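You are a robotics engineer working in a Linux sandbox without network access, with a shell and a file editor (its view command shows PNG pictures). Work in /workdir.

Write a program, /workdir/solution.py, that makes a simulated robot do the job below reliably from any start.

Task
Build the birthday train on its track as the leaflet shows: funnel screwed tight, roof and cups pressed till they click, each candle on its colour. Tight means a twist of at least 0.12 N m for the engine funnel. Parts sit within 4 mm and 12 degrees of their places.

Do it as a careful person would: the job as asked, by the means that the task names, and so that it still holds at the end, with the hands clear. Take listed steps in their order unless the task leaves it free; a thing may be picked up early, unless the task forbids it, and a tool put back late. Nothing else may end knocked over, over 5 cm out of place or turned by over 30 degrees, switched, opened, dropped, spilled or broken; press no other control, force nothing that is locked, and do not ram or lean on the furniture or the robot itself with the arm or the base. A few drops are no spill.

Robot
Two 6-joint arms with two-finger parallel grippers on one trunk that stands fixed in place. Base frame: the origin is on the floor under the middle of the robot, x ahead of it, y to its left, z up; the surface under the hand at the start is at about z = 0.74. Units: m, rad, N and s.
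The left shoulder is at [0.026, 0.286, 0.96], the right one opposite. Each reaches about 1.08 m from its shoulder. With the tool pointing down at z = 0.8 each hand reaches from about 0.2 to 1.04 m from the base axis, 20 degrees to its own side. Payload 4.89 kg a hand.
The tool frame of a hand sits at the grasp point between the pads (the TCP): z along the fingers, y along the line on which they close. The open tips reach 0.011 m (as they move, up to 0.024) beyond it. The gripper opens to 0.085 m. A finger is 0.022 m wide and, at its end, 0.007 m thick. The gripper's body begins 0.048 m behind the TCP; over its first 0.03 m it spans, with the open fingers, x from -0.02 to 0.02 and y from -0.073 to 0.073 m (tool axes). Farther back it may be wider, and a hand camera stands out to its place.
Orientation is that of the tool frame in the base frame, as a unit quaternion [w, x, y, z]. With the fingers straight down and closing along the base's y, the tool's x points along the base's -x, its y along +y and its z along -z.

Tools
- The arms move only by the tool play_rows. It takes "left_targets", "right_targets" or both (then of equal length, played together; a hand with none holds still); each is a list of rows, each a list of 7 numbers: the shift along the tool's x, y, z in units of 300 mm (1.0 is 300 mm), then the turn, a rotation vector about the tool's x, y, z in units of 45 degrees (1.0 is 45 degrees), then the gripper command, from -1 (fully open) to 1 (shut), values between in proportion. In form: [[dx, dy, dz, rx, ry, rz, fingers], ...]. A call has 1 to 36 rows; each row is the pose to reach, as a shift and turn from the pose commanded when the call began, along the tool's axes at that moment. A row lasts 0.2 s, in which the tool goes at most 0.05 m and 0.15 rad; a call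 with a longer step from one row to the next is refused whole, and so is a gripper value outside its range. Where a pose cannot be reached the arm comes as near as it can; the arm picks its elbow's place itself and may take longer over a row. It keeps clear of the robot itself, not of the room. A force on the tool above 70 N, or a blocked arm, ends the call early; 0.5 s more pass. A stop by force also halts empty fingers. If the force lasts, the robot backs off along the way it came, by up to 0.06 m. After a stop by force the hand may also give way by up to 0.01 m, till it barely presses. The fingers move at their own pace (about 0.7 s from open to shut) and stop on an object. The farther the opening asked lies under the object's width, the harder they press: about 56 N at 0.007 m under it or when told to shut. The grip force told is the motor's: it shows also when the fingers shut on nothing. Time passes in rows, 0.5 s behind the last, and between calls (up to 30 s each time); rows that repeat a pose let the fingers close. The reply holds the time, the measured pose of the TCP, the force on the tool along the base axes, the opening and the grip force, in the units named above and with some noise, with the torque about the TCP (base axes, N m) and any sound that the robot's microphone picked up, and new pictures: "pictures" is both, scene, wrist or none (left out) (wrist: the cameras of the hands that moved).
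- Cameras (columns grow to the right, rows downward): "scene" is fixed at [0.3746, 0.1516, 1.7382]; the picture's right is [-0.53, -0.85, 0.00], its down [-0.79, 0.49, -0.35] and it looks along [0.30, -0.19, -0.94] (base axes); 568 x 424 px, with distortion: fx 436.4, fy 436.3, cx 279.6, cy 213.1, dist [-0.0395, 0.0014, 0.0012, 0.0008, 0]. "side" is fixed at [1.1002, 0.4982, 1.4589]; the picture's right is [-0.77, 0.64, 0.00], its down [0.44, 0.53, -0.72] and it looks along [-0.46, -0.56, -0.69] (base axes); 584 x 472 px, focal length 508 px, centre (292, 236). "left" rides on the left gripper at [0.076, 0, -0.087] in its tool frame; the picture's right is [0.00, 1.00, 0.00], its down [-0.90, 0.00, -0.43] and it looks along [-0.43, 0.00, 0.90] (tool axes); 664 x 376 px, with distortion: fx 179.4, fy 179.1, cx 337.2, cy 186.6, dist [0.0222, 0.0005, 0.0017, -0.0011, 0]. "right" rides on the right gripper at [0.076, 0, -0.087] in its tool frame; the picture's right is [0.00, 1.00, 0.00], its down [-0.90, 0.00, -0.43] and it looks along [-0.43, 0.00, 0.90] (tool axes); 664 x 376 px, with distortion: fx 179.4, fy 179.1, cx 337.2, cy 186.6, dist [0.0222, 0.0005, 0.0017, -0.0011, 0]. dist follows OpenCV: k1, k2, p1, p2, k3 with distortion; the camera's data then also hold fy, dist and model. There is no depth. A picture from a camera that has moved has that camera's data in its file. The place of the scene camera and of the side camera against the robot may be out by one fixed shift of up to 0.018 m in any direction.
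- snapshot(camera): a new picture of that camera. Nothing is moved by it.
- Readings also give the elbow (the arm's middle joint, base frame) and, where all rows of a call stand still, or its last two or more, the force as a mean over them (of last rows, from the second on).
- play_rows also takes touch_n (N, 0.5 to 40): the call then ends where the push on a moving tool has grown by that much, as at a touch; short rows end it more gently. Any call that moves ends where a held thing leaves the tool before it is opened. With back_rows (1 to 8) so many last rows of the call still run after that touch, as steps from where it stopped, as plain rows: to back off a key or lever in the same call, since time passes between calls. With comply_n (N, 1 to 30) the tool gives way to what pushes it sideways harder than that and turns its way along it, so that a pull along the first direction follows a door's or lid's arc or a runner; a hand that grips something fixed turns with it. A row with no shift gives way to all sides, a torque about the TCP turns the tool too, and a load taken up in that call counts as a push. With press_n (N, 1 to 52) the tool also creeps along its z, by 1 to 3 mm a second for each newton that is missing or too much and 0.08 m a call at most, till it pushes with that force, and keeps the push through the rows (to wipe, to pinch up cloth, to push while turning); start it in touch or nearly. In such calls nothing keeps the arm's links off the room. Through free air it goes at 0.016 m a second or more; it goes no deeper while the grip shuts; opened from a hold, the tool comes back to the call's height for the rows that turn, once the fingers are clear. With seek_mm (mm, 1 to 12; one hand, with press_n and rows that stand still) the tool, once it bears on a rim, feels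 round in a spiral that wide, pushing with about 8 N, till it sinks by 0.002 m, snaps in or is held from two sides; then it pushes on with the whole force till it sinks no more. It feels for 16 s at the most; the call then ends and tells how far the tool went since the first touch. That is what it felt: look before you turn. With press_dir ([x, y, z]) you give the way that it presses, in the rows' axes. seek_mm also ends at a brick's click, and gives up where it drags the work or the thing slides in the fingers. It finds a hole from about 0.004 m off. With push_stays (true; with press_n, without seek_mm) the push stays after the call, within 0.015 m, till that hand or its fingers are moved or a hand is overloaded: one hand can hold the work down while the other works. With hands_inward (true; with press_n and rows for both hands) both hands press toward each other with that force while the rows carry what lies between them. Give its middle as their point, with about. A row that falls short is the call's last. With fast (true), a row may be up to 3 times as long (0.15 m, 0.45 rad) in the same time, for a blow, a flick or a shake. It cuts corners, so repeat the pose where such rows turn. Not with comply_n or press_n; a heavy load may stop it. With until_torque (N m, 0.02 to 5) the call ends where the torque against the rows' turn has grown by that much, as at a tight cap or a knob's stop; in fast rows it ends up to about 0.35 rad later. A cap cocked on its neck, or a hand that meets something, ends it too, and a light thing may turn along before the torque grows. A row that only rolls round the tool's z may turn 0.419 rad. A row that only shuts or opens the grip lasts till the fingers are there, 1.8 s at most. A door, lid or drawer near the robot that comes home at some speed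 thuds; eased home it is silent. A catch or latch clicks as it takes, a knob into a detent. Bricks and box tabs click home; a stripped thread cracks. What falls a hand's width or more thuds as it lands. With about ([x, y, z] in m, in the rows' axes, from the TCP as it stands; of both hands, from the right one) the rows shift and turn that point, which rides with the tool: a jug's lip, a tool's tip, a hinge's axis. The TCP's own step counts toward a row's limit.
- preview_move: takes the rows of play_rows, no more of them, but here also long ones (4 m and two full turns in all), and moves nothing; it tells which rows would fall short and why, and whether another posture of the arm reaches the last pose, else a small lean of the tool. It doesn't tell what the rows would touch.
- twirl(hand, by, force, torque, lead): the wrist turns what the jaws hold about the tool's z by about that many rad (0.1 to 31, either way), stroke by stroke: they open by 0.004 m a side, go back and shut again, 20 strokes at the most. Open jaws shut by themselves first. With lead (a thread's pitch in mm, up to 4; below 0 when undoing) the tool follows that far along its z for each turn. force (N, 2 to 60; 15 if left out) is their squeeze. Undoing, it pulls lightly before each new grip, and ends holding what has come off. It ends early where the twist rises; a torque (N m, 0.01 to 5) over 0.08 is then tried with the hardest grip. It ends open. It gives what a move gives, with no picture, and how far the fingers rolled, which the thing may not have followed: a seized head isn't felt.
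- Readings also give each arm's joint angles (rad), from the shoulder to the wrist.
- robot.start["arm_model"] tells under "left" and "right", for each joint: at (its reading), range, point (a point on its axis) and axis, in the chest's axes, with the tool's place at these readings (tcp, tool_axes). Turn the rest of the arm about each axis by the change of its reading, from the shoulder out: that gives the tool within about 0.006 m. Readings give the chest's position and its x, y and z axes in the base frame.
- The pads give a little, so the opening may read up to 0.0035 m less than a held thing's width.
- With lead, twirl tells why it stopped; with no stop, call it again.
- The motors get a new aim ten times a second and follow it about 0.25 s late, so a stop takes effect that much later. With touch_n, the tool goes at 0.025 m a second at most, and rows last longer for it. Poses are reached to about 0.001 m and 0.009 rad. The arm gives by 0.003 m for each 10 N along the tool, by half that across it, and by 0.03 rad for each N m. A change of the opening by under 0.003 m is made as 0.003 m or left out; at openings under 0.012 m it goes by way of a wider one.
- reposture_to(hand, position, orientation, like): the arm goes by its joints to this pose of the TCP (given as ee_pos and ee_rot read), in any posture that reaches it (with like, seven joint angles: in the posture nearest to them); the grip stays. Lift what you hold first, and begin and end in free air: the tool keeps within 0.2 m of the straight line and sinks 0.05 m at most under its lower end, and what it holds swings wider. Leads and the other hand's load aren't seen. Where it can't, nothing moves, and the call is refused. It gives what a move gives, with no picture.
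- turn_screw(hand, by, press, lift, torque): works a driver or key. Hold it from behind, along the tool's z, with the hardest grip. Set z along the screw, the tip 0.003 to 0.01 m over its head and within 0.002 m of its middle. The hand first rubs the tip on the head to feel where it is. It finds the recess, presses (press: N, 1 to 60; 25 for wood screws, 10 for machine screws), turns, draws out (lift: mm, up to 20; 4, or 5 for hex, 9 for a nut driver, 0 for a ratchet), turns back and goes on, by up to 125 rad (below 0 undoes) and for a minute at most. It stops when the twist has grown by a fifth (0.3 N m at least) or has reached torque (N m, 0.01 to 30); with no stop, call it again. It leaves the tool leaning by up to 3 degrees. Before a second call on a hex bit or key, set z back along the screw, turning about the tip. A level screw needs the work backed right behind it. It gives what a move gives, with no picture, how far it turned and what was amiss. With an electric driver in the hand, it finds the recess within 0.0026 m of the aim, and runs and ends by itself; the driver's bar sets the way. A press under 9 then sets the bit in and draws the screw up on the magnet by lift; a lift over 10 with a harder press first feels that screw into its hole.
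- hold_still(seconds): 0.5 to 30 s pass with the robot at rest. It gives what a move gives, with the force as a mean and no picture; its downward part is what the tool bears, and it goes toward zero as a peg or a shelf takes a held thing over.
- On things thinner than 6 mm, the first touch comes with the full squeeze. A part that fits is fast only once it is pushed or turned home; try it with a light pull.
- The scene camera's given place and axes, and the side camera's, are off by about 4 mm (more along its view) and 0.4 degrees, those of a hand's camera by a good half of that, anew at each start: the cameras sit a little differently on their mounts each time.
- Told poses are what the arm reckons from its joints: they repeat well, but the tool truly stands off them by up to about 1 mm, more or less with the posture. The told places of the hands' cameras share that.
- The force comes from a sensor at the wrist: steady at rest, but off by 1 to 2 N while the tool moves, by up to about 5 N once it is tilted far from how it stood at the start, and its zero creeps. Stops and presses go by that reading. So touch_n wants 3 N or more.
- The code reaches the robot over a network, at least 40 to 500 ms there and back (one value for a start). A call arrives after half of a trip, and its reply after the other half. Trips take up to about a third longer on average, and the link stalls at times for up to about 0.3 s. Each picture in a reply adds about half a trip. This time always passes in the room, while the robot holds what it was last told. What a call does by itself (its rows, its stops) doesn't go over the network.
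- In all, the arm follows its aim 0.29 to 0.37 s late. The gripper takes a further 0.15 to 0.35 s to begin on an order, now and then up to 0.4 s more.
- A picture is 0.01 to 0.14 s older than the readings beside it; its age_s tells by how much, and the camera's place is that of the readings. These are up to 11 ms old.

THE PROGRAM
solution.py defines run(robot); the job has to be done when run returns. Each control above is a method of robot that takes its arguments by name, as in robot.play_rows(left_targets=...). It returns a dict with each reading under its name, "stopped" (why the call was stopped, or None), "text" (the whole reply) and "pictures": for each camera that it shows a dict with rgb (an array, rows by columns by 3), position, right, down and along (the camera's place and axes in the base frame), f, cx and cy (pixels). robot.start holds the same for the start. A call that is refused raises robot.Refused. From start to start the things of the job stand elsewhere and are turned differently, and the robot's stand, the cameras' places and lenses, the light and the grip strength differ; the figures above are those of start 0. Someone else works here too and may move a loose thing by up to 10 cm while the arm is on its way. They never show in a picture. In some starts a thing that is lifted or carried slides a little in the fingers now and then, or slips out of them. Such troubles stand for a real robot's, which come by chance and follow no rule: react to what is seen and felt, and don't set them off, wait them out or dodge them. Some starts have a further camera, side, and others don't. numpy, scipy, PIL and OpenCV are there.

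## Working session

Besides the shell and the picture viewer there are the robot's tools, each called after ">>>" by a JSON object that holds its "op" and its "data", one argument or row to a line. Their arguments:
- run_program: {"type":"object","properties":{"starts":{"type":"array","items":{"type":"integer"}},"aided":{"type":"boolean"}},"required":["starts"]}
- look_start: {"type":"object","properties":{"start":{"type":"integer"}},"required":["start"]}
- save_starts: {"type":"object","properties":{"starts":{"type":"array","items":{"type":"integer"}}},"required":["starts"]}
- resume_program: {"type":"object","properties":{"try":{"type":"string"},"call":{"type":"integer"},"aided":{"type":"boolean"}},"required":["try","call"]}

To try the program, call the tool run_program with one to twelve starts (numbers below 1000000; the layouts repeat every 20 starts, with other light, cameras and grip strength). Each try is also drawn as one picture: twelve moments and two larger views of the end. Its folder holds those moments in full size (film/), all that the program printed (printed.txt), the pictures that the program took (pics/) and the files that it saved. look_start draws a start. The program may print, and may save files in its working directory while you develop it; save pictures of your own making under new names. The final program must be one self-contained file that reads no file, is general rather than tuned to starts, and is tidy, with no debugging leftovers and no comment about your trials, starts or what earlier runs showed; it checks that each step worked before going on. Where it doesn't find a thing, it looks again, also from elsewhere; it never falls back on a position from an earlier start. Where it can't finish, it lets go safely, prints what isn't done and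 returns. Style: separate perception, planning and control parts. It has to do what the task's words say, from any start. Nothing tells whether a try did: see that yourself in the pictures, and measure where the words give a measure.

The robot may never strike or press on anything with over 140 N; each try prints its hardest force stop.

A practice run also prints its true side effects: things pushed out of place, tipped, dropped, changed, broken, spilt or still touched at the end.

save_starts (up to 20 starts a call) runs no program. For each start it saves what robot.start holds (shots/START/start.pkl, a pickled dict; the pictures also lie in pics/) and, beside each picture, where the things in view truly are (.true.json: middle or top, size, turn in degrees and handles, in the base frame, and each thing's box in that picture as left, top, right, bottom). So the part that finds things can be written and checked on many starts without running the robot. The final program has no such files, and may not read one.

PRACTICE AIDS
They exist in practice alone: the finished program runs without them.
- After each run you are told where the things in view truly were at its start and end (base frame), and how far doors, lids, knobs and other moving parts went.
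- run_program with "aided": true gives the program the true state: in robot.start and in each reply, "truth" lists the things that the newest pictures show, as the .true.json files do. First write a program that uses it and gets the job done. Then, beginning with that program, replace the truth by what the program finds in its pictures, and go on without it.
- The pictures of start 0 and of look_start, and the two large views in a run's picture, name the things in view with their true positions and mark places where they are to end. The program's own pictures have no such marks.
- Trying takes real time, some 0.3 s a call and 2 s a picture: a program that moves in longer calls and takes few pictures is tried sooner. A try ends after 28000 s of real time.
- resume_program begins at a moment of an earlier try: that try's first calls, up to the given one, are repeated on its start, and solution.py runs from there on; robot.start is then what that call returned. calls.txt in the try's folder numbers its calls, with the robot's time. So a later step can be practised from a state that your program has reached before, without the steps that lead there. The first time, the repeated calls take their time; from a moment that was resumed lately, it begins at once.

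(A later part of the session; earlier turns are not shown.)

```bash
cd /workdir; ls; wc -l src/*.py dev/*.py; cat src/a_geometry.py src/b1_gripper.py
```

```text
dev
old
pics
runs
shots
solution.py
src
start0
view
   262 src/a_geometry.py
    32 src/b1_gripper.py
   170 src/b_shapes.py
   202 src/c_vision.py
   206 src/d_fitting.py
   197 src/e_world.py
   317 src/f_planning.py
   144 src/g_control.py
   323 src/h_job.py
    50 dev/base0.py
     9 dev/build.py
    69 dev/bundle.py
    42 dev/dumps.py
    19 dev/e1.py
    30 dev/e2.py
    59 dev/e3.py
    31 dev/e4.py
    10 dev/e5.py
     6 dev/ed.py
    17 dev/fit1.py
    28 dev/fit2.py
    22 dev/fit3.py
    20 dev/fit4.py
    35 dev/geo.py
     7 dev/l1.py
    19 dev/lib.py
    27 dev/lib2.py
    82 dev/logger.py
    11 dev/mont.py
    74 dev/pshapes.py
     7 dev/q1.py
     8 dev/q2.py
    12 dev/q3.py
    10 dev/q4.py
     9 dev/q5.py
    11 dev/resume.py
    13 dev/show.py
     1 dev/st.py
    14 dev/stat.py
    16 dev/t1.py
    17 dev/t2.py
    37 dev/t3.py
    15 dev/truth.py
     6 dev/up.py
     1 dev/verbose.py
  2697 total
"""Build the birthday train on its track, in the order of the leaflet.

The file has four layers:
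  shapes      solid models of the kit and the gripper, made of convex pieces
  perception  finds these models in the pictures and measures their poses
  planning    arm kinematics, collision tests and the choice of grasps
  control     motions, insertions and the checks after each step

Lengths are in metres and poses are 4x4 matrices, except in the shape
definitions, which are in millimetres.
"""
import functools
import itertools
import re
from dataclasses import dataclass, field

import cv2
import numpy as np
from scipy.linalg import block_diag
from scipy.ndimage import distance_transform_edt
from scipy.spatial import ConvexHull
from scipy.spatial.transform import Rotation

MM = 0.001
DEG = np.pi / 180
UP = np.array([0.0, 0.0, 1.0])
TABLE_Z = 0.74


# =============================================================================
# Rigid motions
# =============================================================================

def pose(position=(0, 0, 0), rotation=None):
    T = np.eye(4)
    T[:3, 3] = position
    if rotation is not None:
        T[:3, :3] = rotation
    return T


def turn(rotvec):
    return cv2.Rodrigues(np.asarray(rotvec, float))[0]


def turn_z(angle):
    return turn([0.0, 0.0, angle])


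def rotvec_of(R):
    return Rotation.from_matrix(R[:3, :3]).as_rotvec()


def inverse(T):
    return pose(-T[:3, :3].T @ T[:3, 3], T[:3, :3].T)


def apply(T, points):
    return np.asarray(points, float) @ T[:3, :3].T + T[:3, 3]


def shifted(T, shift):
    return pose(T[:3, 3] + shift, T[:3, :3])


def raised(T, height):
    return shifted(T, height * UP)


def unit(v):
    return v / (np.linalg.norm(v, axis=-1, keepdims=True) + 1e-12)


def heading(T):
    return np.arctan2(T[1, 0], T[0, 0])


def wrap(angle, period=2 * np.pi):
    return (angle + period / 2) % period - period / 2


def angle_between(a, b):
    return np.arccos(np.clip(unit(a) @ unit(b), -1, 1))


def turn_onto(a, b):
    """The shortest rotation that takes direction a to direction b."""
    axis = np.cross(a, b)
    return turn((unit(axis) if np.linalg.norm(axis) > 1e-9 else np.array([1.0, 0, 0])) * angle_between(a, b))


def nudged(T, delta, about):
    """A pose after a small shift (delta[:3]) and a turn (delta[3:]) about a point."""
    R = turn(delta[3:])
    return pose(about + R @ (T[:3, 3] - about) + delta[:3], R @ T[:3, :3])


# =============================================================================
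# Shapes
# =============================================================================

HOLE = "hole"


class Piece:
    """A convex solid through a stack of rings (mm); of material HOLE, it is cut out."""

    def __init__(self, rings, material, smooth=False):
        self.rings = rings = np.asarray(rings, float) * MM
        self.material = material
        m, n, _ = rings.shape
        ahead = np.roll(rings, -1, 1)
        caps = np.cross(rings, ahead).sum(1)[[0, -1]]
        sides = np.cross(ahead[1:] - rings[:-1], rings[1:] - ahead[:-1]).reshape(-1, 3)
        on_face = np.vstack([rings[0, 0], rings[-1, 0], rings[:-1].reshape(-1, 3)])
        normals = np.vstack([caps, sides])
        normals /= np.linalg.norm(normals, axis=1, keepdims=True)
        normals *= np.sign(((on_face - rings.mean((0, 1))) * normals).sum(1))[:, None]
        self.normals, self.offsets = normals, (normals * on_face).sum(1)
        face = 2 + np.arange((m - 1) * n).reshape(m - 1, n)
        below = np.vstack([np.zeros(n, int), face]).ravel()
        above = np.vstack([face, np.ones(n, int)]).ravel()
        self.starts = np.vstack([rings.reshape(-1, 3), rings[:-1].reshape(-1, 3)])
        self.ends = np.vstack([ahead.reshape(-1, 3), rings[1:].reshape(-1, 3)])
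        self.left = normals[np.concatenate([below, np.roll(face, 1, 1).ravel()])]
        self.right = normals[np.concatenate([above, face.ravel()])]
        self.sharp = (self.left * self.right).sum(1) < np.cos(25 * DEG)
        if smooth:
            self.sharp[m * n:] = False


def ring(outline, level, axis="z"):
    """A flat outline at `level` along an axis; it lies in the two other axes, in their order."""
    return np.insert(np.asarray(outline, float), "xyz".index(axis), level, axis=1)


def prism(outline, low, high, material, axis="z", smooth=False):
    return Piece([ring(outline, low, axis), ring(outline, high, axis)], material, smooth)


def rectangle(x0, x1, y0, y1):
    return [(x0, y0), (x1, y0), (x1, y1), (x0, y1)]


def box(x0, x1, y0, y1, z0, z1, material):
    return prism(rectangle(x0, x1, y0, y1), z0, z1, material)


def arc(centre, radius, first, last, count):
    angles = np.linspace(first, last, count) * DEG
    return np.asarray(centre) + radius * np.stack([np.cos(angles), np.sin(angles)], 1)


def lathe(profile, material, centre=(0, 0), axis="z", sides=24):
    """A round piece from its (radius, level) profile."""
    grow = 1 + (np.pi / sides) ** 2 / 3
    return Piece([ring(arc(centre, r * grow, 0, 360, sides + 1)[:-1], z, axis) for r, z in profile],
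                 material, True)


def square_post(profile, material, x=0.0):
    """A square piece from its (half width, level) profile."""
    return Piece([ring(rectangle(x - h, x + h, -h, h), z) for h, z in profile], material)


def rounded_rectangle(x0, x1, y0, y1, r):
    return np.vstack([arc((x1 - r, y1 - r), r, 0, 90, 3), arc((x0 + r, y1 - r), r, 90, 180, 3),
                      arc((x0 + r, y0 + r), r, 180, 270, 3), arc((x1 - r, y0 + r), r, 270, 360, 3)])


class Solid:
    """A union of convex pieces less its holes."""

    def __init__(self, pieces):
        self.pieces = pieces = sorted(pieces, key=lambda p: p.material == HOLE)
        self.count = sum(p.material != HOLE for p in pieces)
        self.materials = np.array([p.material for p in pieces])
        for name in ("normals", "offsets", "starts", "ends", "left", "right", "sharp"):
            setattr(self, name, np.concatenate([getattr(p, name) for p in pieces]))
        sizes = [len(p.offsets) for p in pieces]
        self.first_face = np.cumsum([0] + sizes[:-1])
        self.piece_of_face = np.repeat(np.arange(len(pieces)), sizes)
        self.edge_of_hole = np.repeat(self.materials == HOLE, [len(p.starts) for p in pieces])
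        self.vertices = np.vstack([p.rings.reshape(-1, 3) for p in pieces[:self.count]])
        self.low, self.high = self.vertices.min(0), self.vertices.max(0)
        self.centre = (self.low + self.high) / 2
        self.radius = np.linalg.norm(self.vertices - self.centre, axis=1).max()

    def outline(self):
        """Points along all edges, a few millimetres apart."""
        points = np.vstack([np.linspace(a, b, 2 + min(int(np.linalg.norm(b - a) / (4 * MM)), 24))
                            for a, b in zip(self.starts[~self.edge_of_hole], self.ends[~self.edge_of_hole])])
        return points[np.unique(np.round(points / (2 * MM)), axis=0, return_index=True)[1]]

    def cast(self, origin, rays):
        """Distance, material and normal where unit rays from one origin first hit."""
        depth = np.full(len(rays), np.inf)
        material = np.full(len(rays), "", "U8")
        normal = np.zeros((len(rays), 3))
        to_centre = self.centre - origin
        near = np.flatnonzero(to_centre @ to_centre - (rays @ to_centre) ** 2 < self.radius ** 2)
        if not len(near):
            return depth, material, normal
        slope = (rays[near] @ self.normals.T).astype(np.float32)
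        slope[np.abs(slope) < 1e-9] = 1e-9
        reach = (self.offsets - self.normals @ origin).astype(np.float32) / slope
        entering = np.where(slope < 0, reach, np.float32(-9))
        enter = np.maximum.reduceat(entering, self.first_face, 1)
        leave = np.minimum.reduceat(np.where(slope > 0, reach, np.float32(9)), self.first_face, 1)
        start = enter[:, :self.count]
        inside = np.zeros(start.shape, bool)
        for _, k in itertools.product(range(2), range(self.count, len(self.pieces))):
            cut = (enter[:, k, None] < start + 0.02 * MM) & (start < leave[:, k, None])
            start = np.where(cut, leave[:, k, None], start)
            inside |= cut
        start = np.where((start < leave[:, :self.count] - 0.03 * MM) & (start > 0), start, np.inf)
        piece = start.argmin(1)
        rows = np.arange(len(near))
        face = np.where(self.piece_of_face == piece[:, None], entering, -99).argmax(1)
        depth[near] = start[rows, piece]
        material[near] = np.where(inside[rows, piece], HOLE, self.materials[piece])
        material[np.isinf(depth)] = ""
        normal[near] = self.normals[face]
        return depth, material, normal

    def distance(self, points):
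        """A lower bound of each point's distance from the solid, holes taken as filled."""
        planes = points @ self.normals.T - self.offsets
        return np.maximum.reduceat(planes, self.first_face, 1)[:, :self.count].min(1)

    def is_near(self, points, margin):
        points = points[((points > self.low - margin) & (points < self.high + margin)).all(1)]
        return len(points) > 0 and self.distance(points).min() < margin

    def resting_on(self, down):
        """The pose in which the solid lies on a level with its side in direction `down`."""
        planes = ConvexHull(self.vertices).equations
        plane = planes[np.argmax(planes[:, :3] @ down / -(planes[:, :3] @ self.centre + planes[:, 3]))]
        return pose(-plane[3] * UP, turn_onto(plane[:3], -UP))


def lowest(solid, T):
    return (solid.vertices @ T[2, :3]).min() + T[2, 3]


def highest(solid, T):
    return (solid.vertices @ T[2, :3]).max() + T[2, 3]


def touches(solid, T, others, margin):
    """Whether a solid comes within a margin of any of some (solid, pose) pairs."""
    back = inverse(T)
    for other, other_pose in others:
        relative = back @ other_pose
        middle = apply(relative, other.centre)
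        if np.linalg.norm(middle - np.clip(middle, solid.low, solid.high)) > other.radius + margin:
            continue
        if (solid.is_near(apply(relative, other.outline), margin)
                or other.is_near(apply(inverse(relative), solid.outline), margin)):
            return True
    return False


def tip_of(gap):
    """How far the fingertips reach beyond the TCP at an opening."""
    return np.sqrt(0.0575 ** 2 - (gap / 2 - 0.0057) ** 2) - 0.033


def finger_pieces(gap_mm, grow):
    g, tip = gap_mm / 2, tip_of(gap_mm * MM) / MM
    pieces = [box(-20 - grow, 20 + grow, -74, 74, -100, -48 + grow, "black")]
    for s in (-1, 1):
        inner = s * (g - grow / 3)
        pieces += [
            box(-11 - grow, 11 + grow, inner, s * (g + 7 + grow), tip - 38, tip + grow, "black"),
            box(-8 - grow, 8 + grow, s * (g + 5), s * (g + 14 + grow), tip - 38, tip - 5 + grow, "black"),
            prism([(inner, tip - 37 + grow), (s * (g + 31 + grow), tip - 42 + grow),
                   (s * (72 + grow), -60), (s * min(g - grow, 5), -60)], -19 - grow, 19 + grow, "black", "x")]
    return pieces


@functools.lru_cache(None)
def finger_shapes(gap_mm, grow=3):
    """What the fingers hide from the hand's own camera, in the tool frame."""
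    return Solid(finger_pieces(gap_mm, grow))


@functools.lru_cache(None)
def hand_shape(gap_mm):
    """The whole hand with its camera and wrist, in the tool frame."""
    return Solid(finger_pieces(gap_mm, 0) + [
        lathe([(42, -215), (42, -98)], "black", sides=8), lathe([(60, -300), (60, -200)], "black", sides=8),
        box(-57, -20, -17, 17, -122, -84, "black"), box(20, 97, -28, 28, -120, -80, "black")])
```

```bash
cd /workdir; cat src/b_shapes.py
```

```text
# Every part has its origin at the bottom, with x toward the rear of the train.

def running_gear(half_length, axles, colour):
    """Wheels, the eye in front and the pin behind."""
    end = half_length + 12
    tongue = np.vstack([arc((-end, 0), 7.4, 90, 270, 9), [(-half_length, -7.4), (-half_length, 7.4)]])
    pieces = [prism(tongue, 15.3, 20.7, "wood", smooth=True),
              lathe([(3.9, 15.3), (3.9, 20.7)], HOLE, (-end, 0), sides=16),
              box(half_length, end + 6.9, -6.8, 6.8, 8, 13.5, "wood"),
              lathe([(3, 13.5), (3, 25.4), (1.7, 26.9)], "wood", (end, 0), sides=12)]
    for x, s in itertools.product(axles, (-1, 1)):
        rim = [(9.7, s * 18.9), (10.4, s * 19.7), (10.4, s * 22.7), (9.7, s * 23.5)]
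        pieces += [lathe(rim, colour, (x, 10.5), "y", 16),
                   lathe([(3, s * 17), (3, s * 24.5)], "wood", (x, 10.5), "y", 8)]
    return pieces


def wagon_pieces(colour):
    return [box(-28, 28, -17, 17, 8, 28, colour),
            lathe([(9.2, 17), (9.2, 28)], HOLE)] + running_gear(28, (-16, 16), "white")


def chassis_pieces():
    return [box(-49.7, 49.7, -16.7, 16.7, 8.8, 21.7, "black"),
            square_post([(5.1, 21.7), (5.1, 49.6), (3.6, 51.6)], "wood", -22),
            lathe([(3, 51.6), (3, 61.4)], "steel", (-22, 0), sides=12),
            square_post([(5.1, 21.7), (5.1, 59.3), (3.6, 61.3)], "wood", 32),
            lathe([(3, 61.3), (3, 67), (2.2, 68)], "wood", (32, 0), sides=12),
            ] + running_gear(50, (-34, 0, 34), "red")


def boiler_pieces():
    barrel = np.vstack([arc((0, 15.15), 16.45, -67, 67, 9), arc((0, 15.15), 16.45, 113, 247, 9)])
    return [prism(barrel, -27.7, 34.7, "red", "x", True),
            square_post([(5.3, 0), (5.3, 30.3)], HOLE),
            lathe([(5.45, 30.3), (5.45, 34.8), (2.45, 37.8)], "brass", (24, 0), sides=16),
            lathe([(7.8, -29.8), (7.8, -27.7)], "brass", (0, 15.15), "x", 16)]


def cab_pieces():
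    window = rounded_rectangle(-8.1, 8.1, 18.4, 34.8, 2.5)
    return [prism(rounded_rectangle(-16.9, 16.9, -16.9, 16.9, 1.5), 0, 40.1, "blue", smooth=True),
            square_post([(5.35, 0), (5.35, 40.1)], HOLE),
            ] + [prism(window, s * 16, s * 17, "cream", axis, True) for axis in "xy" for s in (-1, 1)]


def roof_pieces():
    return [prism(rounded_rectangle(-21, 21, -21, 21, 1.5), 0, 8, "red", smooth=True),
            square_post([(20.5, 8), (13.5, 15)], "red")]


def funnel_pieces():
    return [lathe([(8.85, 0), (8.85, 12.4)], "black"),
            lathe([(8.85, 12.4), (12.7, 21.5), (12.7, 29.25)], "black")]


def cup_pieces():
    return [lathe([(7.75, 0), (8.75, 1), (8.75, 10.8)], "brass"),
            lathe([(13.5, 10.8), (13.5, 18.65)], "brass"),
            lathe([(6.7, 3), (6.7, 18.65)], HOLE)]


def candle_pieces(colour):
    return [lathe([(5.1, 0), (5.9, 0.8), (5.9, 63.6), (1.5, 70)], colour, sides=16)]


def sun_pieces():
    middle = (0, 66.3)
    tips, dips = arc(middle, 25.6, 90, 450, 11), arc(middle, 18.8, 72, 432, 11)
    outlines = [rectangle(-9.85, 9.85, 0, 60)] + [[middle, dips[k], tips[k], dips[k + 1]] for k in range(10)]
    return [prism(outline, -3.8, 3.8, "orange", "y") for outline in outlines]


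def number_pieces():
    outlines = [rectangle(-9.65, 9.65, 0, 30), rectangle(-0.9, 9.65, 30, 92), rectangle(-28.85, 18.6, 44.55, 54),
                [(-28.85, 54), (-18.1, 54), (-0.9, 79.8), (-0.9, 92), (-4, 92)]]
    return [prism(outline, -3.7, 3.7, "green", "y") for outline in outlines]


TRACK_SLOTS = [(112, 54.9, 11), (300.5, 54.9, 11)]
CANDLE_HOLES = [(x, 0, 5) for x in (-63, -21, 21, 63)]
FIGURE_HOLES = [(x, 0, 5) for x in (-35, 35)]


def track_pieces():
    """The origin is under the buffer's pin."""
    strips = [(-37.45, -24.6, "wood"), (-24.6, -17.1, "groove"), (-17.1, 17.1, "wood"),
              (17.1, 24.6, "groove"), (24.6, 69.8, "wood")]
    return [box(-14, 462, y0, y1, 0, 13.95, material) for y0, y1, material in strips] + [
        box(-14, 462, 39.8, 69.8, 13.95, 25, "maple"),
        box(-11.6, 6.5, -9.75, 9.75, 13.95, 25, "red"),
        lathe([(3, 25), (3, 36.6), (1.7, 38.1)], "wood", sides=12),
    ] + [box(x - 10.3, x + 10.3, y - 4.3, y + 4.3, z, 25, HOLE) for x, y, z in TRACK_SLOTS]


def candle_rack_pieces():
    return [prism(rounded_rectangle(-84.6, 84.6, -21.9, 21.9, 3), 0, 23, "wood", smooth=True)] + [
        lathe([(6.85, z), (6.85, 23)], HOLE, (x, y), sides=16) for x, y, z in CANDLE_HOLES]


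def figure_rack_pieces():
    return [prism(rounded_rectangle(-64.8, 64.8, -17.9, 17.9, 3), 0, 23.2, "wood", smooth=True)] + [
        box(x - 11, x + 11, -4.5, 4.5, z, 23.2, HOLE) for x, _, z in FIGURE_HOLES]


LEAFLET_LEAN = turn([-30.4 * DEG, 0, 0])
LEAFLET_WAGONS = [(321, 41), (347, 41), (373, 41), (399, 41)]
LEAFLET_FIGURES = [(143, 68), (199, 62)]


def on_leaflet(outline, behind=0.0):
    return ring(outline, behind, "y") @ LEAFLET_LEAN.T


def print_pieces():
    """The two large pictures of the finished train, by which the leaflet is found."""
    outlines = rectangle(263.3, 418.5, 28.9, 64.6), [(99, 42), (243, 22), (251, 45), (108, 64)]
    return [Piece([on_leaflet(outline, -0.2), on_leaflet(outline)], "print") for outline in outlines]


def leaflet_pieces():
    """The sheet and the room that its stand takes behind it."""
    sheet = rectangle(-4, 438, 0, 313)
    return [Piece([on_leaflet(sheet), on_leaflet(sheet, 15)], "paper"),
            prism([(3, 0), (190, 0), (110, 182)], 0, 434, "paper", "x")]


@dataclass(frozen=True)
class Grip:
    """The pads close along `axis` on a point of a part; their tips pass it by `depth` (mm)."""
    point: tuple
    axis: str
    width: float
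    depth: float
    penalty: float = 0.0


class Kind:
    """What all things of one sort share; `turns` is the order of their symmetry about z."""

    def __init__(self, pieces, colour, turns=1, grips=(), falls=(), coupling=0):
        self.coupling = coupling * MM
        self.solid, self.colour, self.turns, self.grips = Solid(pieces), colour, turns, grips
        self.symmetries = [pose(rotation=turn_z(2 * np.pi * k / turns)) for k in range(turns)]
        self.rests = [np.eye(4)] + [self.solid.resting_on(down) for down in falls]


ROUND = 24
SIDES, ENDS, TOP = [(0, 1, 0), (0, -1, 0)], [(1, 0, 0), (-1, 0, 0)], [(0, 0, 1)]
WAGON_COLOURS = ("pink", "teal", "yellow", "purple")

TRACK = Kind(track_pieces(), "wood")
LEAFLET = Kind(leaflet_pieces(), "paper")
LEAFLET_PRINTS = Solid(print_pieces())
CANDLE_RACK = Kind(candle_rack_pieces(), "wood", 2)
FIGURE_RACK = Kind(figure_rack_pieces(), "wood", 2)
CHASSIS = Kind(chassis_pieces(), "black", 1, [Grip((0, 0, 15), "y", 47, 5)], SIDES, 62)
BOILER = Kind(boiler_pieces(), "red", 1, [Grip((3, 0, 15), "y", 33, 7)], SIDES + ENDS + TOP)
CAB = Kind(cab_pieces(), "blue", 4, [Grip((0, 0, 28), "y", 34, 9)], ENDS[:1] + TOP)
ROOF = Kind(roof_pieces(), "red", 4, [Grip((0, 0, 5), "y", 42, 2.5), Grip((0, 0, 5), "y", 42, 0.8, 1)], TOP)
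FUNNEL = Kind(funnel_pieces(), "black", ROUND, [Grip((0, 0, 25), "y", 25.6, 6)], ENDS[:1] + TOP)
CUP = Kind(cup_pieces(), "brass", ROUND, [Grip((0, 0, 15), "y", 27, 2)], ENDS[:1] + TOP)
SUN = Kind(sun_pieces(), "orange", 2, [Grip((0, 0, 70), "y", 8, 8), Grip((0, 0, 66), "x", 48.7, 11, 1.5)], SIDES[:1])
NUMBER = Kind(number_pieces(), "green", 1, [Grip((2, 0, 74), "y", 8, 8), Grip((-5.1, 0, 49), "x", 47.5, 7, 2.5)], SIDES)
WAGONS = {colour: Kind(wagon_pieces(colour), colour, 1, [Grip((0, 0, 15), "y", 47, 5)], SIDES + TOP, 40)
          for colour in WAGON_COLOURS}
CANDLES = {colour: Kind(candle_pieces(colour), colour, ROUND, [Grip((0, 0, 52), "y", 12, 8)], ENDS[:1])
           for colour in WAGON_COLOURS}
```

```bash
cd /workdir; cat src/h_job.py
```

```text
# =============================================================================
# Control: the job
# =============================================================================

ATTEMPTS = 4
SURVEY = {"left": [(0.5, 0.22, 0), (0.82, 0.3, 0), (0.72, -0.05, 20)], "right": [(0.5, -0.27, 0), (0.82, -0.35, 0)]}
FUNNEL_TWIST, FUNNEL_PITCH = 0.2, 1.0


class Builder:
    def __init__(self, robot):
        self.link, self.world = Link(robot), World()
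        self.hands = [Hand(self.link, side) for side in ("left", "right")]
        self.planner = Planner(self.world, self.hands)

    # ---- moving about

    def obstacles(self, hand):
        return self.world.solids(hand.load) + [(h.shape, h.pose) for h in self.hands if h is not hand]

    def is_clear(self, hand, T, margin=15 * MM):
        return hand.arm.is_clear(T, max(hand.gap, hand.asked_gap), self.obstacles(hand), margin, hand.load, margin)

    def go(self, hand, goal, look=False):
        way = hand.arm.route(hand.pose, goal, max(hand.gap, hand.asked_gap), self.obstacles(hand), hand.load)
        return hand.follow(way, look)

    def park(self, hand):
        if not is_within(hand.pose, hand.home, 0.02, 0.3):
            self.go(hand, hand.home)

    def make_room(self, hand):
        for other in self.hands:
            if other is not hand:
                self.park(other)

    def bring(self, hand, T, look=False):
        """Move one hand to a pose, with the other one out of its way."""
        self.make_room(hand)
        return self.go(hand, T, look)

    def look_from(self, hand, T):
        return self.bring(hand, T, look=True)

    def look_at(self, hand, target, tilt=0.0, roll=0.0, distance=0.17):
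        """A picture of a point, from as near as there is room; the tool tilts away from its camera."""
        direction = hand.arm.tool_pose(target, -UP, roll)[:3, :3] @ (-np.sin(tilt), 0, np.cos(tilt))
        self.make_room(hand)
        for extra, back in sorted(itertools.product(np.arange(0, 0.3, 0.02), np.arange(0, 0.2, 0.04)), key=sum):
            T = hand.facing(target - (back, 0, 0), direction, roll, distance + extra)
            if self.is_clear(hand, T, 30 * MM):
                return self.look_from(hand, T)
        raise Setback("there is no room to look")

    def two_views(self, hand, hover, shift=(0, 0, 0)):
        """Pictures from beside a hover pose and from the pose itself, where the hand then stays."""
        self.make_room(hand)
        offsets = (-50, 45), (-50, -45), (-70, 0), (0, 60), (0, -60), (50, 0)
        asides = (raised(shifted(hover, hover[:3, :3] @ (x, y, 0) * (MM, MM, 0) + shift), height)
                  for height in (0.015, 0.04, 0.07, 0.1) for x, y in offsets)
        poses = [T for T in itertools.islice(filter(lambda T: self.is_clear(hand, T), asides), 1)] + [hover]
        return [self.look_from(hand, T) for T in poses]

    def above(self, hand, part, tool):
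        """The tool pose over `tool` at which the fingertips are clear of a part."""
        return hand.arm.within_reach(raised(tool, highest(part.solid, part.pose) + 0.02 - lowest(hand.shape, tool)))

    def nearest_hand(self, point):
        return max(self.hands, key=lambda hand: hand.arm.wrist(point, -UP)[0])

    # ---- getting to know the table

    def look_from_high(self, hand, x, y, tilt=0.0, roll=0.0):
        hand.asked_gap = FULL_GAP
        return self.look_from(hand, hand.arm.tool_pose((x, y, TABLE_Z + 0.31), turn([0, -tilt * DEG, 0]) @ -UP, roll))

    def search(self, things, near=None):
        """Look for lost things, first near a point, then all over the table."""
        def views():
            if near is not None:
                for roll in (0, 2.2, -2.2):
                    self.nearest_hand(near).asked_gap = FULL_GAP
                    yield self.look_at(self.nearest_hand(near), near, 0, roll, 0.27)
            for roll, x, y in itertools.product((0, 2.4), (0.48, 0.68, 0.86), (0.38, 0.12, -0.15, -0.42)):
                yield self.look_from_high(self.nearest_hand(np.array([x, y, 1.0])), x, y, 0, roll)

        for view in views():
            self.world.refresh(view)
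            self.world.find_missing([view], fallen=True)
            log("search", self.world, things, view)
            if all(thing.known for thing in things):
                return

    def calibrate(self, hand):
        """Find how the camera sits on the hand, from pictures all round a vehicle; returns its error."""
        vehicles = [t for t in [self.world.chassis, *self.world.wagons.values()] if t.known]
        vehicles.sort(key=lambda t: np.linalg.norm(t.middle[:2] - (0.55, 0.3 * hand.arm.base[1])))
        for target in vehicles:
            views = [self.look_at(hand, target.middle, tilt * DEG, roll, distance) for roll, tilt, distance in
                     ((-2.3, 0, 0.17), (-1.1, 30, 0.15), (0, 0, 0.26), (1.1, 30, 0.15), (2.3, 0, 0.17))]
            body = Body([(target.solid, np.eye(4))], target.pose, spread(8, 0.6, 0.1, 6))
            error = fit_bodies(views, [body], self.world.solids(target), (12, 8, 5, 3, 2.5), np.repeat([2.5 * MM, 0.3 * DEG], 3))
            log("calibrate", hand, target, [body], views, error)
            if body.match > MATCHED:
                target.put(body.pose)
                hand.mount = hand.mount @ error
                return error
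            self.world.refresh(views[-1])
        raise Setback(f"the {hand.side} camera cannot be calibrated")

    def read_leaflet(self):
        target = apply(self.world.leaflet.pose, on_leaflet([(260, 50)])[0] * MM)
        for distance in (0.22, 0.17, 0.27):
            view = self.look_at(self.nearest_hand(target), target, 35 * DEG, 0, distance)
            orders = self.world.read_leaflet(view)
            log("leaflet", view, orders, self.world)
            if orders:
                return orders
        raise Setback("the leaflet cannot be read")

    def prepare(self):
        """Find all things, calibrate the cameras and read the leaflet; returns the steps."""
        world = self.world
        views = {hand: [self.look_from_high(hand, *place) for place in SURVEY[hand.side]] for hand in self.hands}
        world.find_missing(sum(views.values(), []))
        log("survey", world)
        if world.missing():
            self.search(world.missing())
        if not (world.track.known and world.leaflet.known):
            raise Setback("the track or the leaflet cannot be found")
        for hand in self.hands[::-1]:
            error = self.calibrate(hand)
            for view in views[hand]:
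                view.camera = view.camera @ error
        for thing in world.things:
            if thing.known and thing is not world.leaflet:
                world.measure([thing], sum(views.values(), []), spread(8, 0.5, 0.1, 6))
        return steps_of(world, *self.read_leaflet())

    # ---- taking a part

    def approach(self, step):
        """Hover over the part and measure it from close by; returns the transfer to make from there."""
        part, world = step.part, self.world
        transfer = self.planner.plan(step)
        for _ in range(4):
            hand, spot = transfer.hand, part.middle
            hand.asked_gap = transfer.pick.opening
            views = self.two_views(hand, self.above(hand, part, transfer.pick.tool))
            world.refresh(views[-1])
            seen = world.measure_loose(part, views)
            log("pick", part, views, seen, world)
            if not seen and np.linalg.norm(part.middle - spot) < 5 * MM:
                raise Lost(f"the {part.name} is not where it was")
            transfer = self.planner.plan(step)
            if seen and transfer.hand is hand and hand.is_above(transfer.pick.tool):
                return transfer
        raise Setback(f"the {part.name} cannot be approached")

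    def take(self, transfer):
        hand, hold, part = transfer.hand, transfer.pick, transfer.step.part
        hand.asked_gap = hold.opening
        hand.follow([hand.arm.within_reach(raised(self.above(hand, part, hold.tool), -12 * MM))])
        if hand.feel(hold.tool, 5 * MM, 6):
            raise Setback(f"the fingers met something on the way to the {part.name}")
        log("move", hand, hold.tool)
        hand.set_gap(max(transfer.grasp.width - 9 * MM, 0))
        log("grip", hand, transfer)
        if abs(hand.gap - transfer.grasp.width) > 2.5 * MM:
            raise Setback(f"the {part.name} is not between the fingers")
        part.put(shifted(hold.part, hand.pose[:3, 1] * (hand.pose[:3, 1] @ (hand.pose - hold.tool)[:3, 3])), hand)
        hand.load, part.firm = part, False
        hand.follow([raised(hand.pose, hold.lift)])

    # ---- putting a part in its place

    def deliver(self, transfer):
        step, hand, world, lift = transfer.step, transfer.hand, self.world, transfer.place.lift
        part, turned = step.part, inverse(step.goal()) @ transfer.place.part
        clicks = self.link.clicks

        def seated():
            return step.goal() @ turned @ inverse(part.local)

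        for _ in range(3):
            if step.base:
                views = self.two_views(hand, raised(seated(), lift), -0.05 * step.goal()[:3, 0] * bool(step.ahead))
            else:
                views = [self.look_from(hand, raised(seated(), lift))]
            if not world.measure_held(part, views[-1], apply(hand.pose, transfer.grasp.pivot)):
                raise Setback(f"the {part.name} does not sit well in the fingers")
            views[-1].blockers.append((part.solid, part.pose))
            if step.base:
                seen = world.measure(step.references, views, ON_TABLE, step.goal()[:3, 3])
                log("target", step, views, seen, world)
                if not seen:
                    continue
            hand.move(raised(seated(), lift - 9 * MM))
            if self.insert(hand, step, seated()):
                break
            hand.follow([raised(seated(), lift)])
        else:
            raise Setback(f"the {part.name} does not go in")
        if step.finish == "screw":
            self.screw(hand)
        hand.set_gap(transfer.place.opening)
        hand.load = None
        part.put(step.goal() @ turned, step.base)
        self.check(hand, part)
        if step.finish == "click" and self.link.clicks == clicks:
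            self.press_home(part)
        part.firm = step.finish != "rest"

    def check(self, hand, part):
        view = hand.follow([self.above(hand, part, hand.pose)], look=True)
        distance, angle = self.world.misfit(part, part.pose, view)
        if distance > 3 * MM or angle > 7 * DEG:
            raise Setback(f"the {part.name} does not sit in its place")

    def insert(self, hand, step, seated):
        """Lower the part until it sits, feeling for the hole if it catches; tells whether it sits."""
        def sits():
            return hand.pose[2, 3] - seated[2, 3] < 3.5 * MM

        hand.feel(raised(seated, -(6 if step.part.solid.high[2] > 0.069 else 2) * MM), 2.5 * MM, 5)
        log("felt", hand, seated)
        if step.base and not step.part.kind.coupling:
            for options in ({}, {"seek_mm": 3}):
                if not sits():
                    hand.press(8, **options)
                    log("sought", hand, seated)
        return sits()

    def press_home(self, part):
        """Press on a part with shut fingers, ever harder, until it clicks."""
        hand, touch = self.planner.pressing(part)
        hand.set_gap(0)
        self.bring(hand, raised(touch, 8 * MM))
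        hand.move(raised(touch, 8 * MM))
        hand.feel(raised(touch, -3 * MM), 2.5 * MM, 4)
        log("felt", hand, touch)
        clicks, direction = self.link.clicks, -UP
        for force in (12, 20, 28, 36, 44, 52):
            if self.link.clicks == clicks:
                hand.press(force, direction)
                log("pressed", hand, touch)
                direction = direction + 0.5 * hand.force * (1, 1, 0) / force
        hand.follow([raised(touch, 15 * MM)])
        if self.link.clicks == clicks:
            raise Setback(f"the {part.name} does not click")

    def screw(self, hand):
        for _ in range(4):
            reply = self.link.call("twirl", hand=hand.side, by=28, force=20, torque=FUNNEL_TWIST, lead=FUNNEL_PITCH)
            log("twirled", hand, hand.pose)
            if "torque asked" in reply["text"]:
                hand.asked_gap = hand.gap
                return
        raise Setback("the funnel does not come tight")

    # ---- the whole job

    def put_down(self, hand):
        """Set the held part on a free spot of the table."""
        part = hand.load
        spot = self.planner.free_spot(part, np.clip(part.middle[:2], (0.45, -0.3), (0.62, 0.3)))
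        T = shifted(hand.pose, (*(spot - part.middle)[:2], TABLE_Z - lowest(part.solid, part.pose)))
        self.bring(hand, raised(T, 0.025))
        hand.feel(raised(T, -5 * MM), 2.5 * MM, 4)

    def recover(self, part):
        """Empty the hands, lift them clear, and look for the part anew."""
        for hand in self.hands:
            if hand.load and hand.gap > hand.asked_gap + 2 * MM:
                self.put_down(hand)
        near = part.middle if part.known else None
        for hand in self.hands:
            if hand.load or hand.pose[2, 3] < TABLE_Z + 0.13:
                hand.load = None
                hand.set_gap(min(max(hand.gap + 8 * MM, hand.asked_gap), FULL_GAP))
                hand.follow([hand.arm.within_reach(raised(hand.pose, TABLE_Z + 0.14 - hand.pose[2, 3]))])
        part.forget()
        self.search([part], near if near is None else near * (1, 1, 0) + TABLE_Z * UP)
        if not part.known:
            raise Setback(f"the {part.name} is lost")

    def carry_out(self, step):
        part = step.part
        for _ in range(ATTEMPTS):
            try:
                transfer = self.approach(step)
                self.take(transfer)
                self.deliver(transfer)
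                if transfer.step is step:
                    part.built = True
                    return
            except Setback as setback:
                print(f"Trying again: {setback}")
                log("setback", self)
                self.recover(part)
        raise Setback("gave up")

    def build(self):
        steps = self.prepare()
        for step in steps:
            log("begin", self, steps)
            if not step.part.built:
                self.carry_out(step)
        for hand in self.hands:
            self.park(hand)


class Lost(Setback):
    pass


def run(robot):
    try:
        Builder(robot).build()
    except Setback as setback:
        print(f"Not done: {setback}")
```

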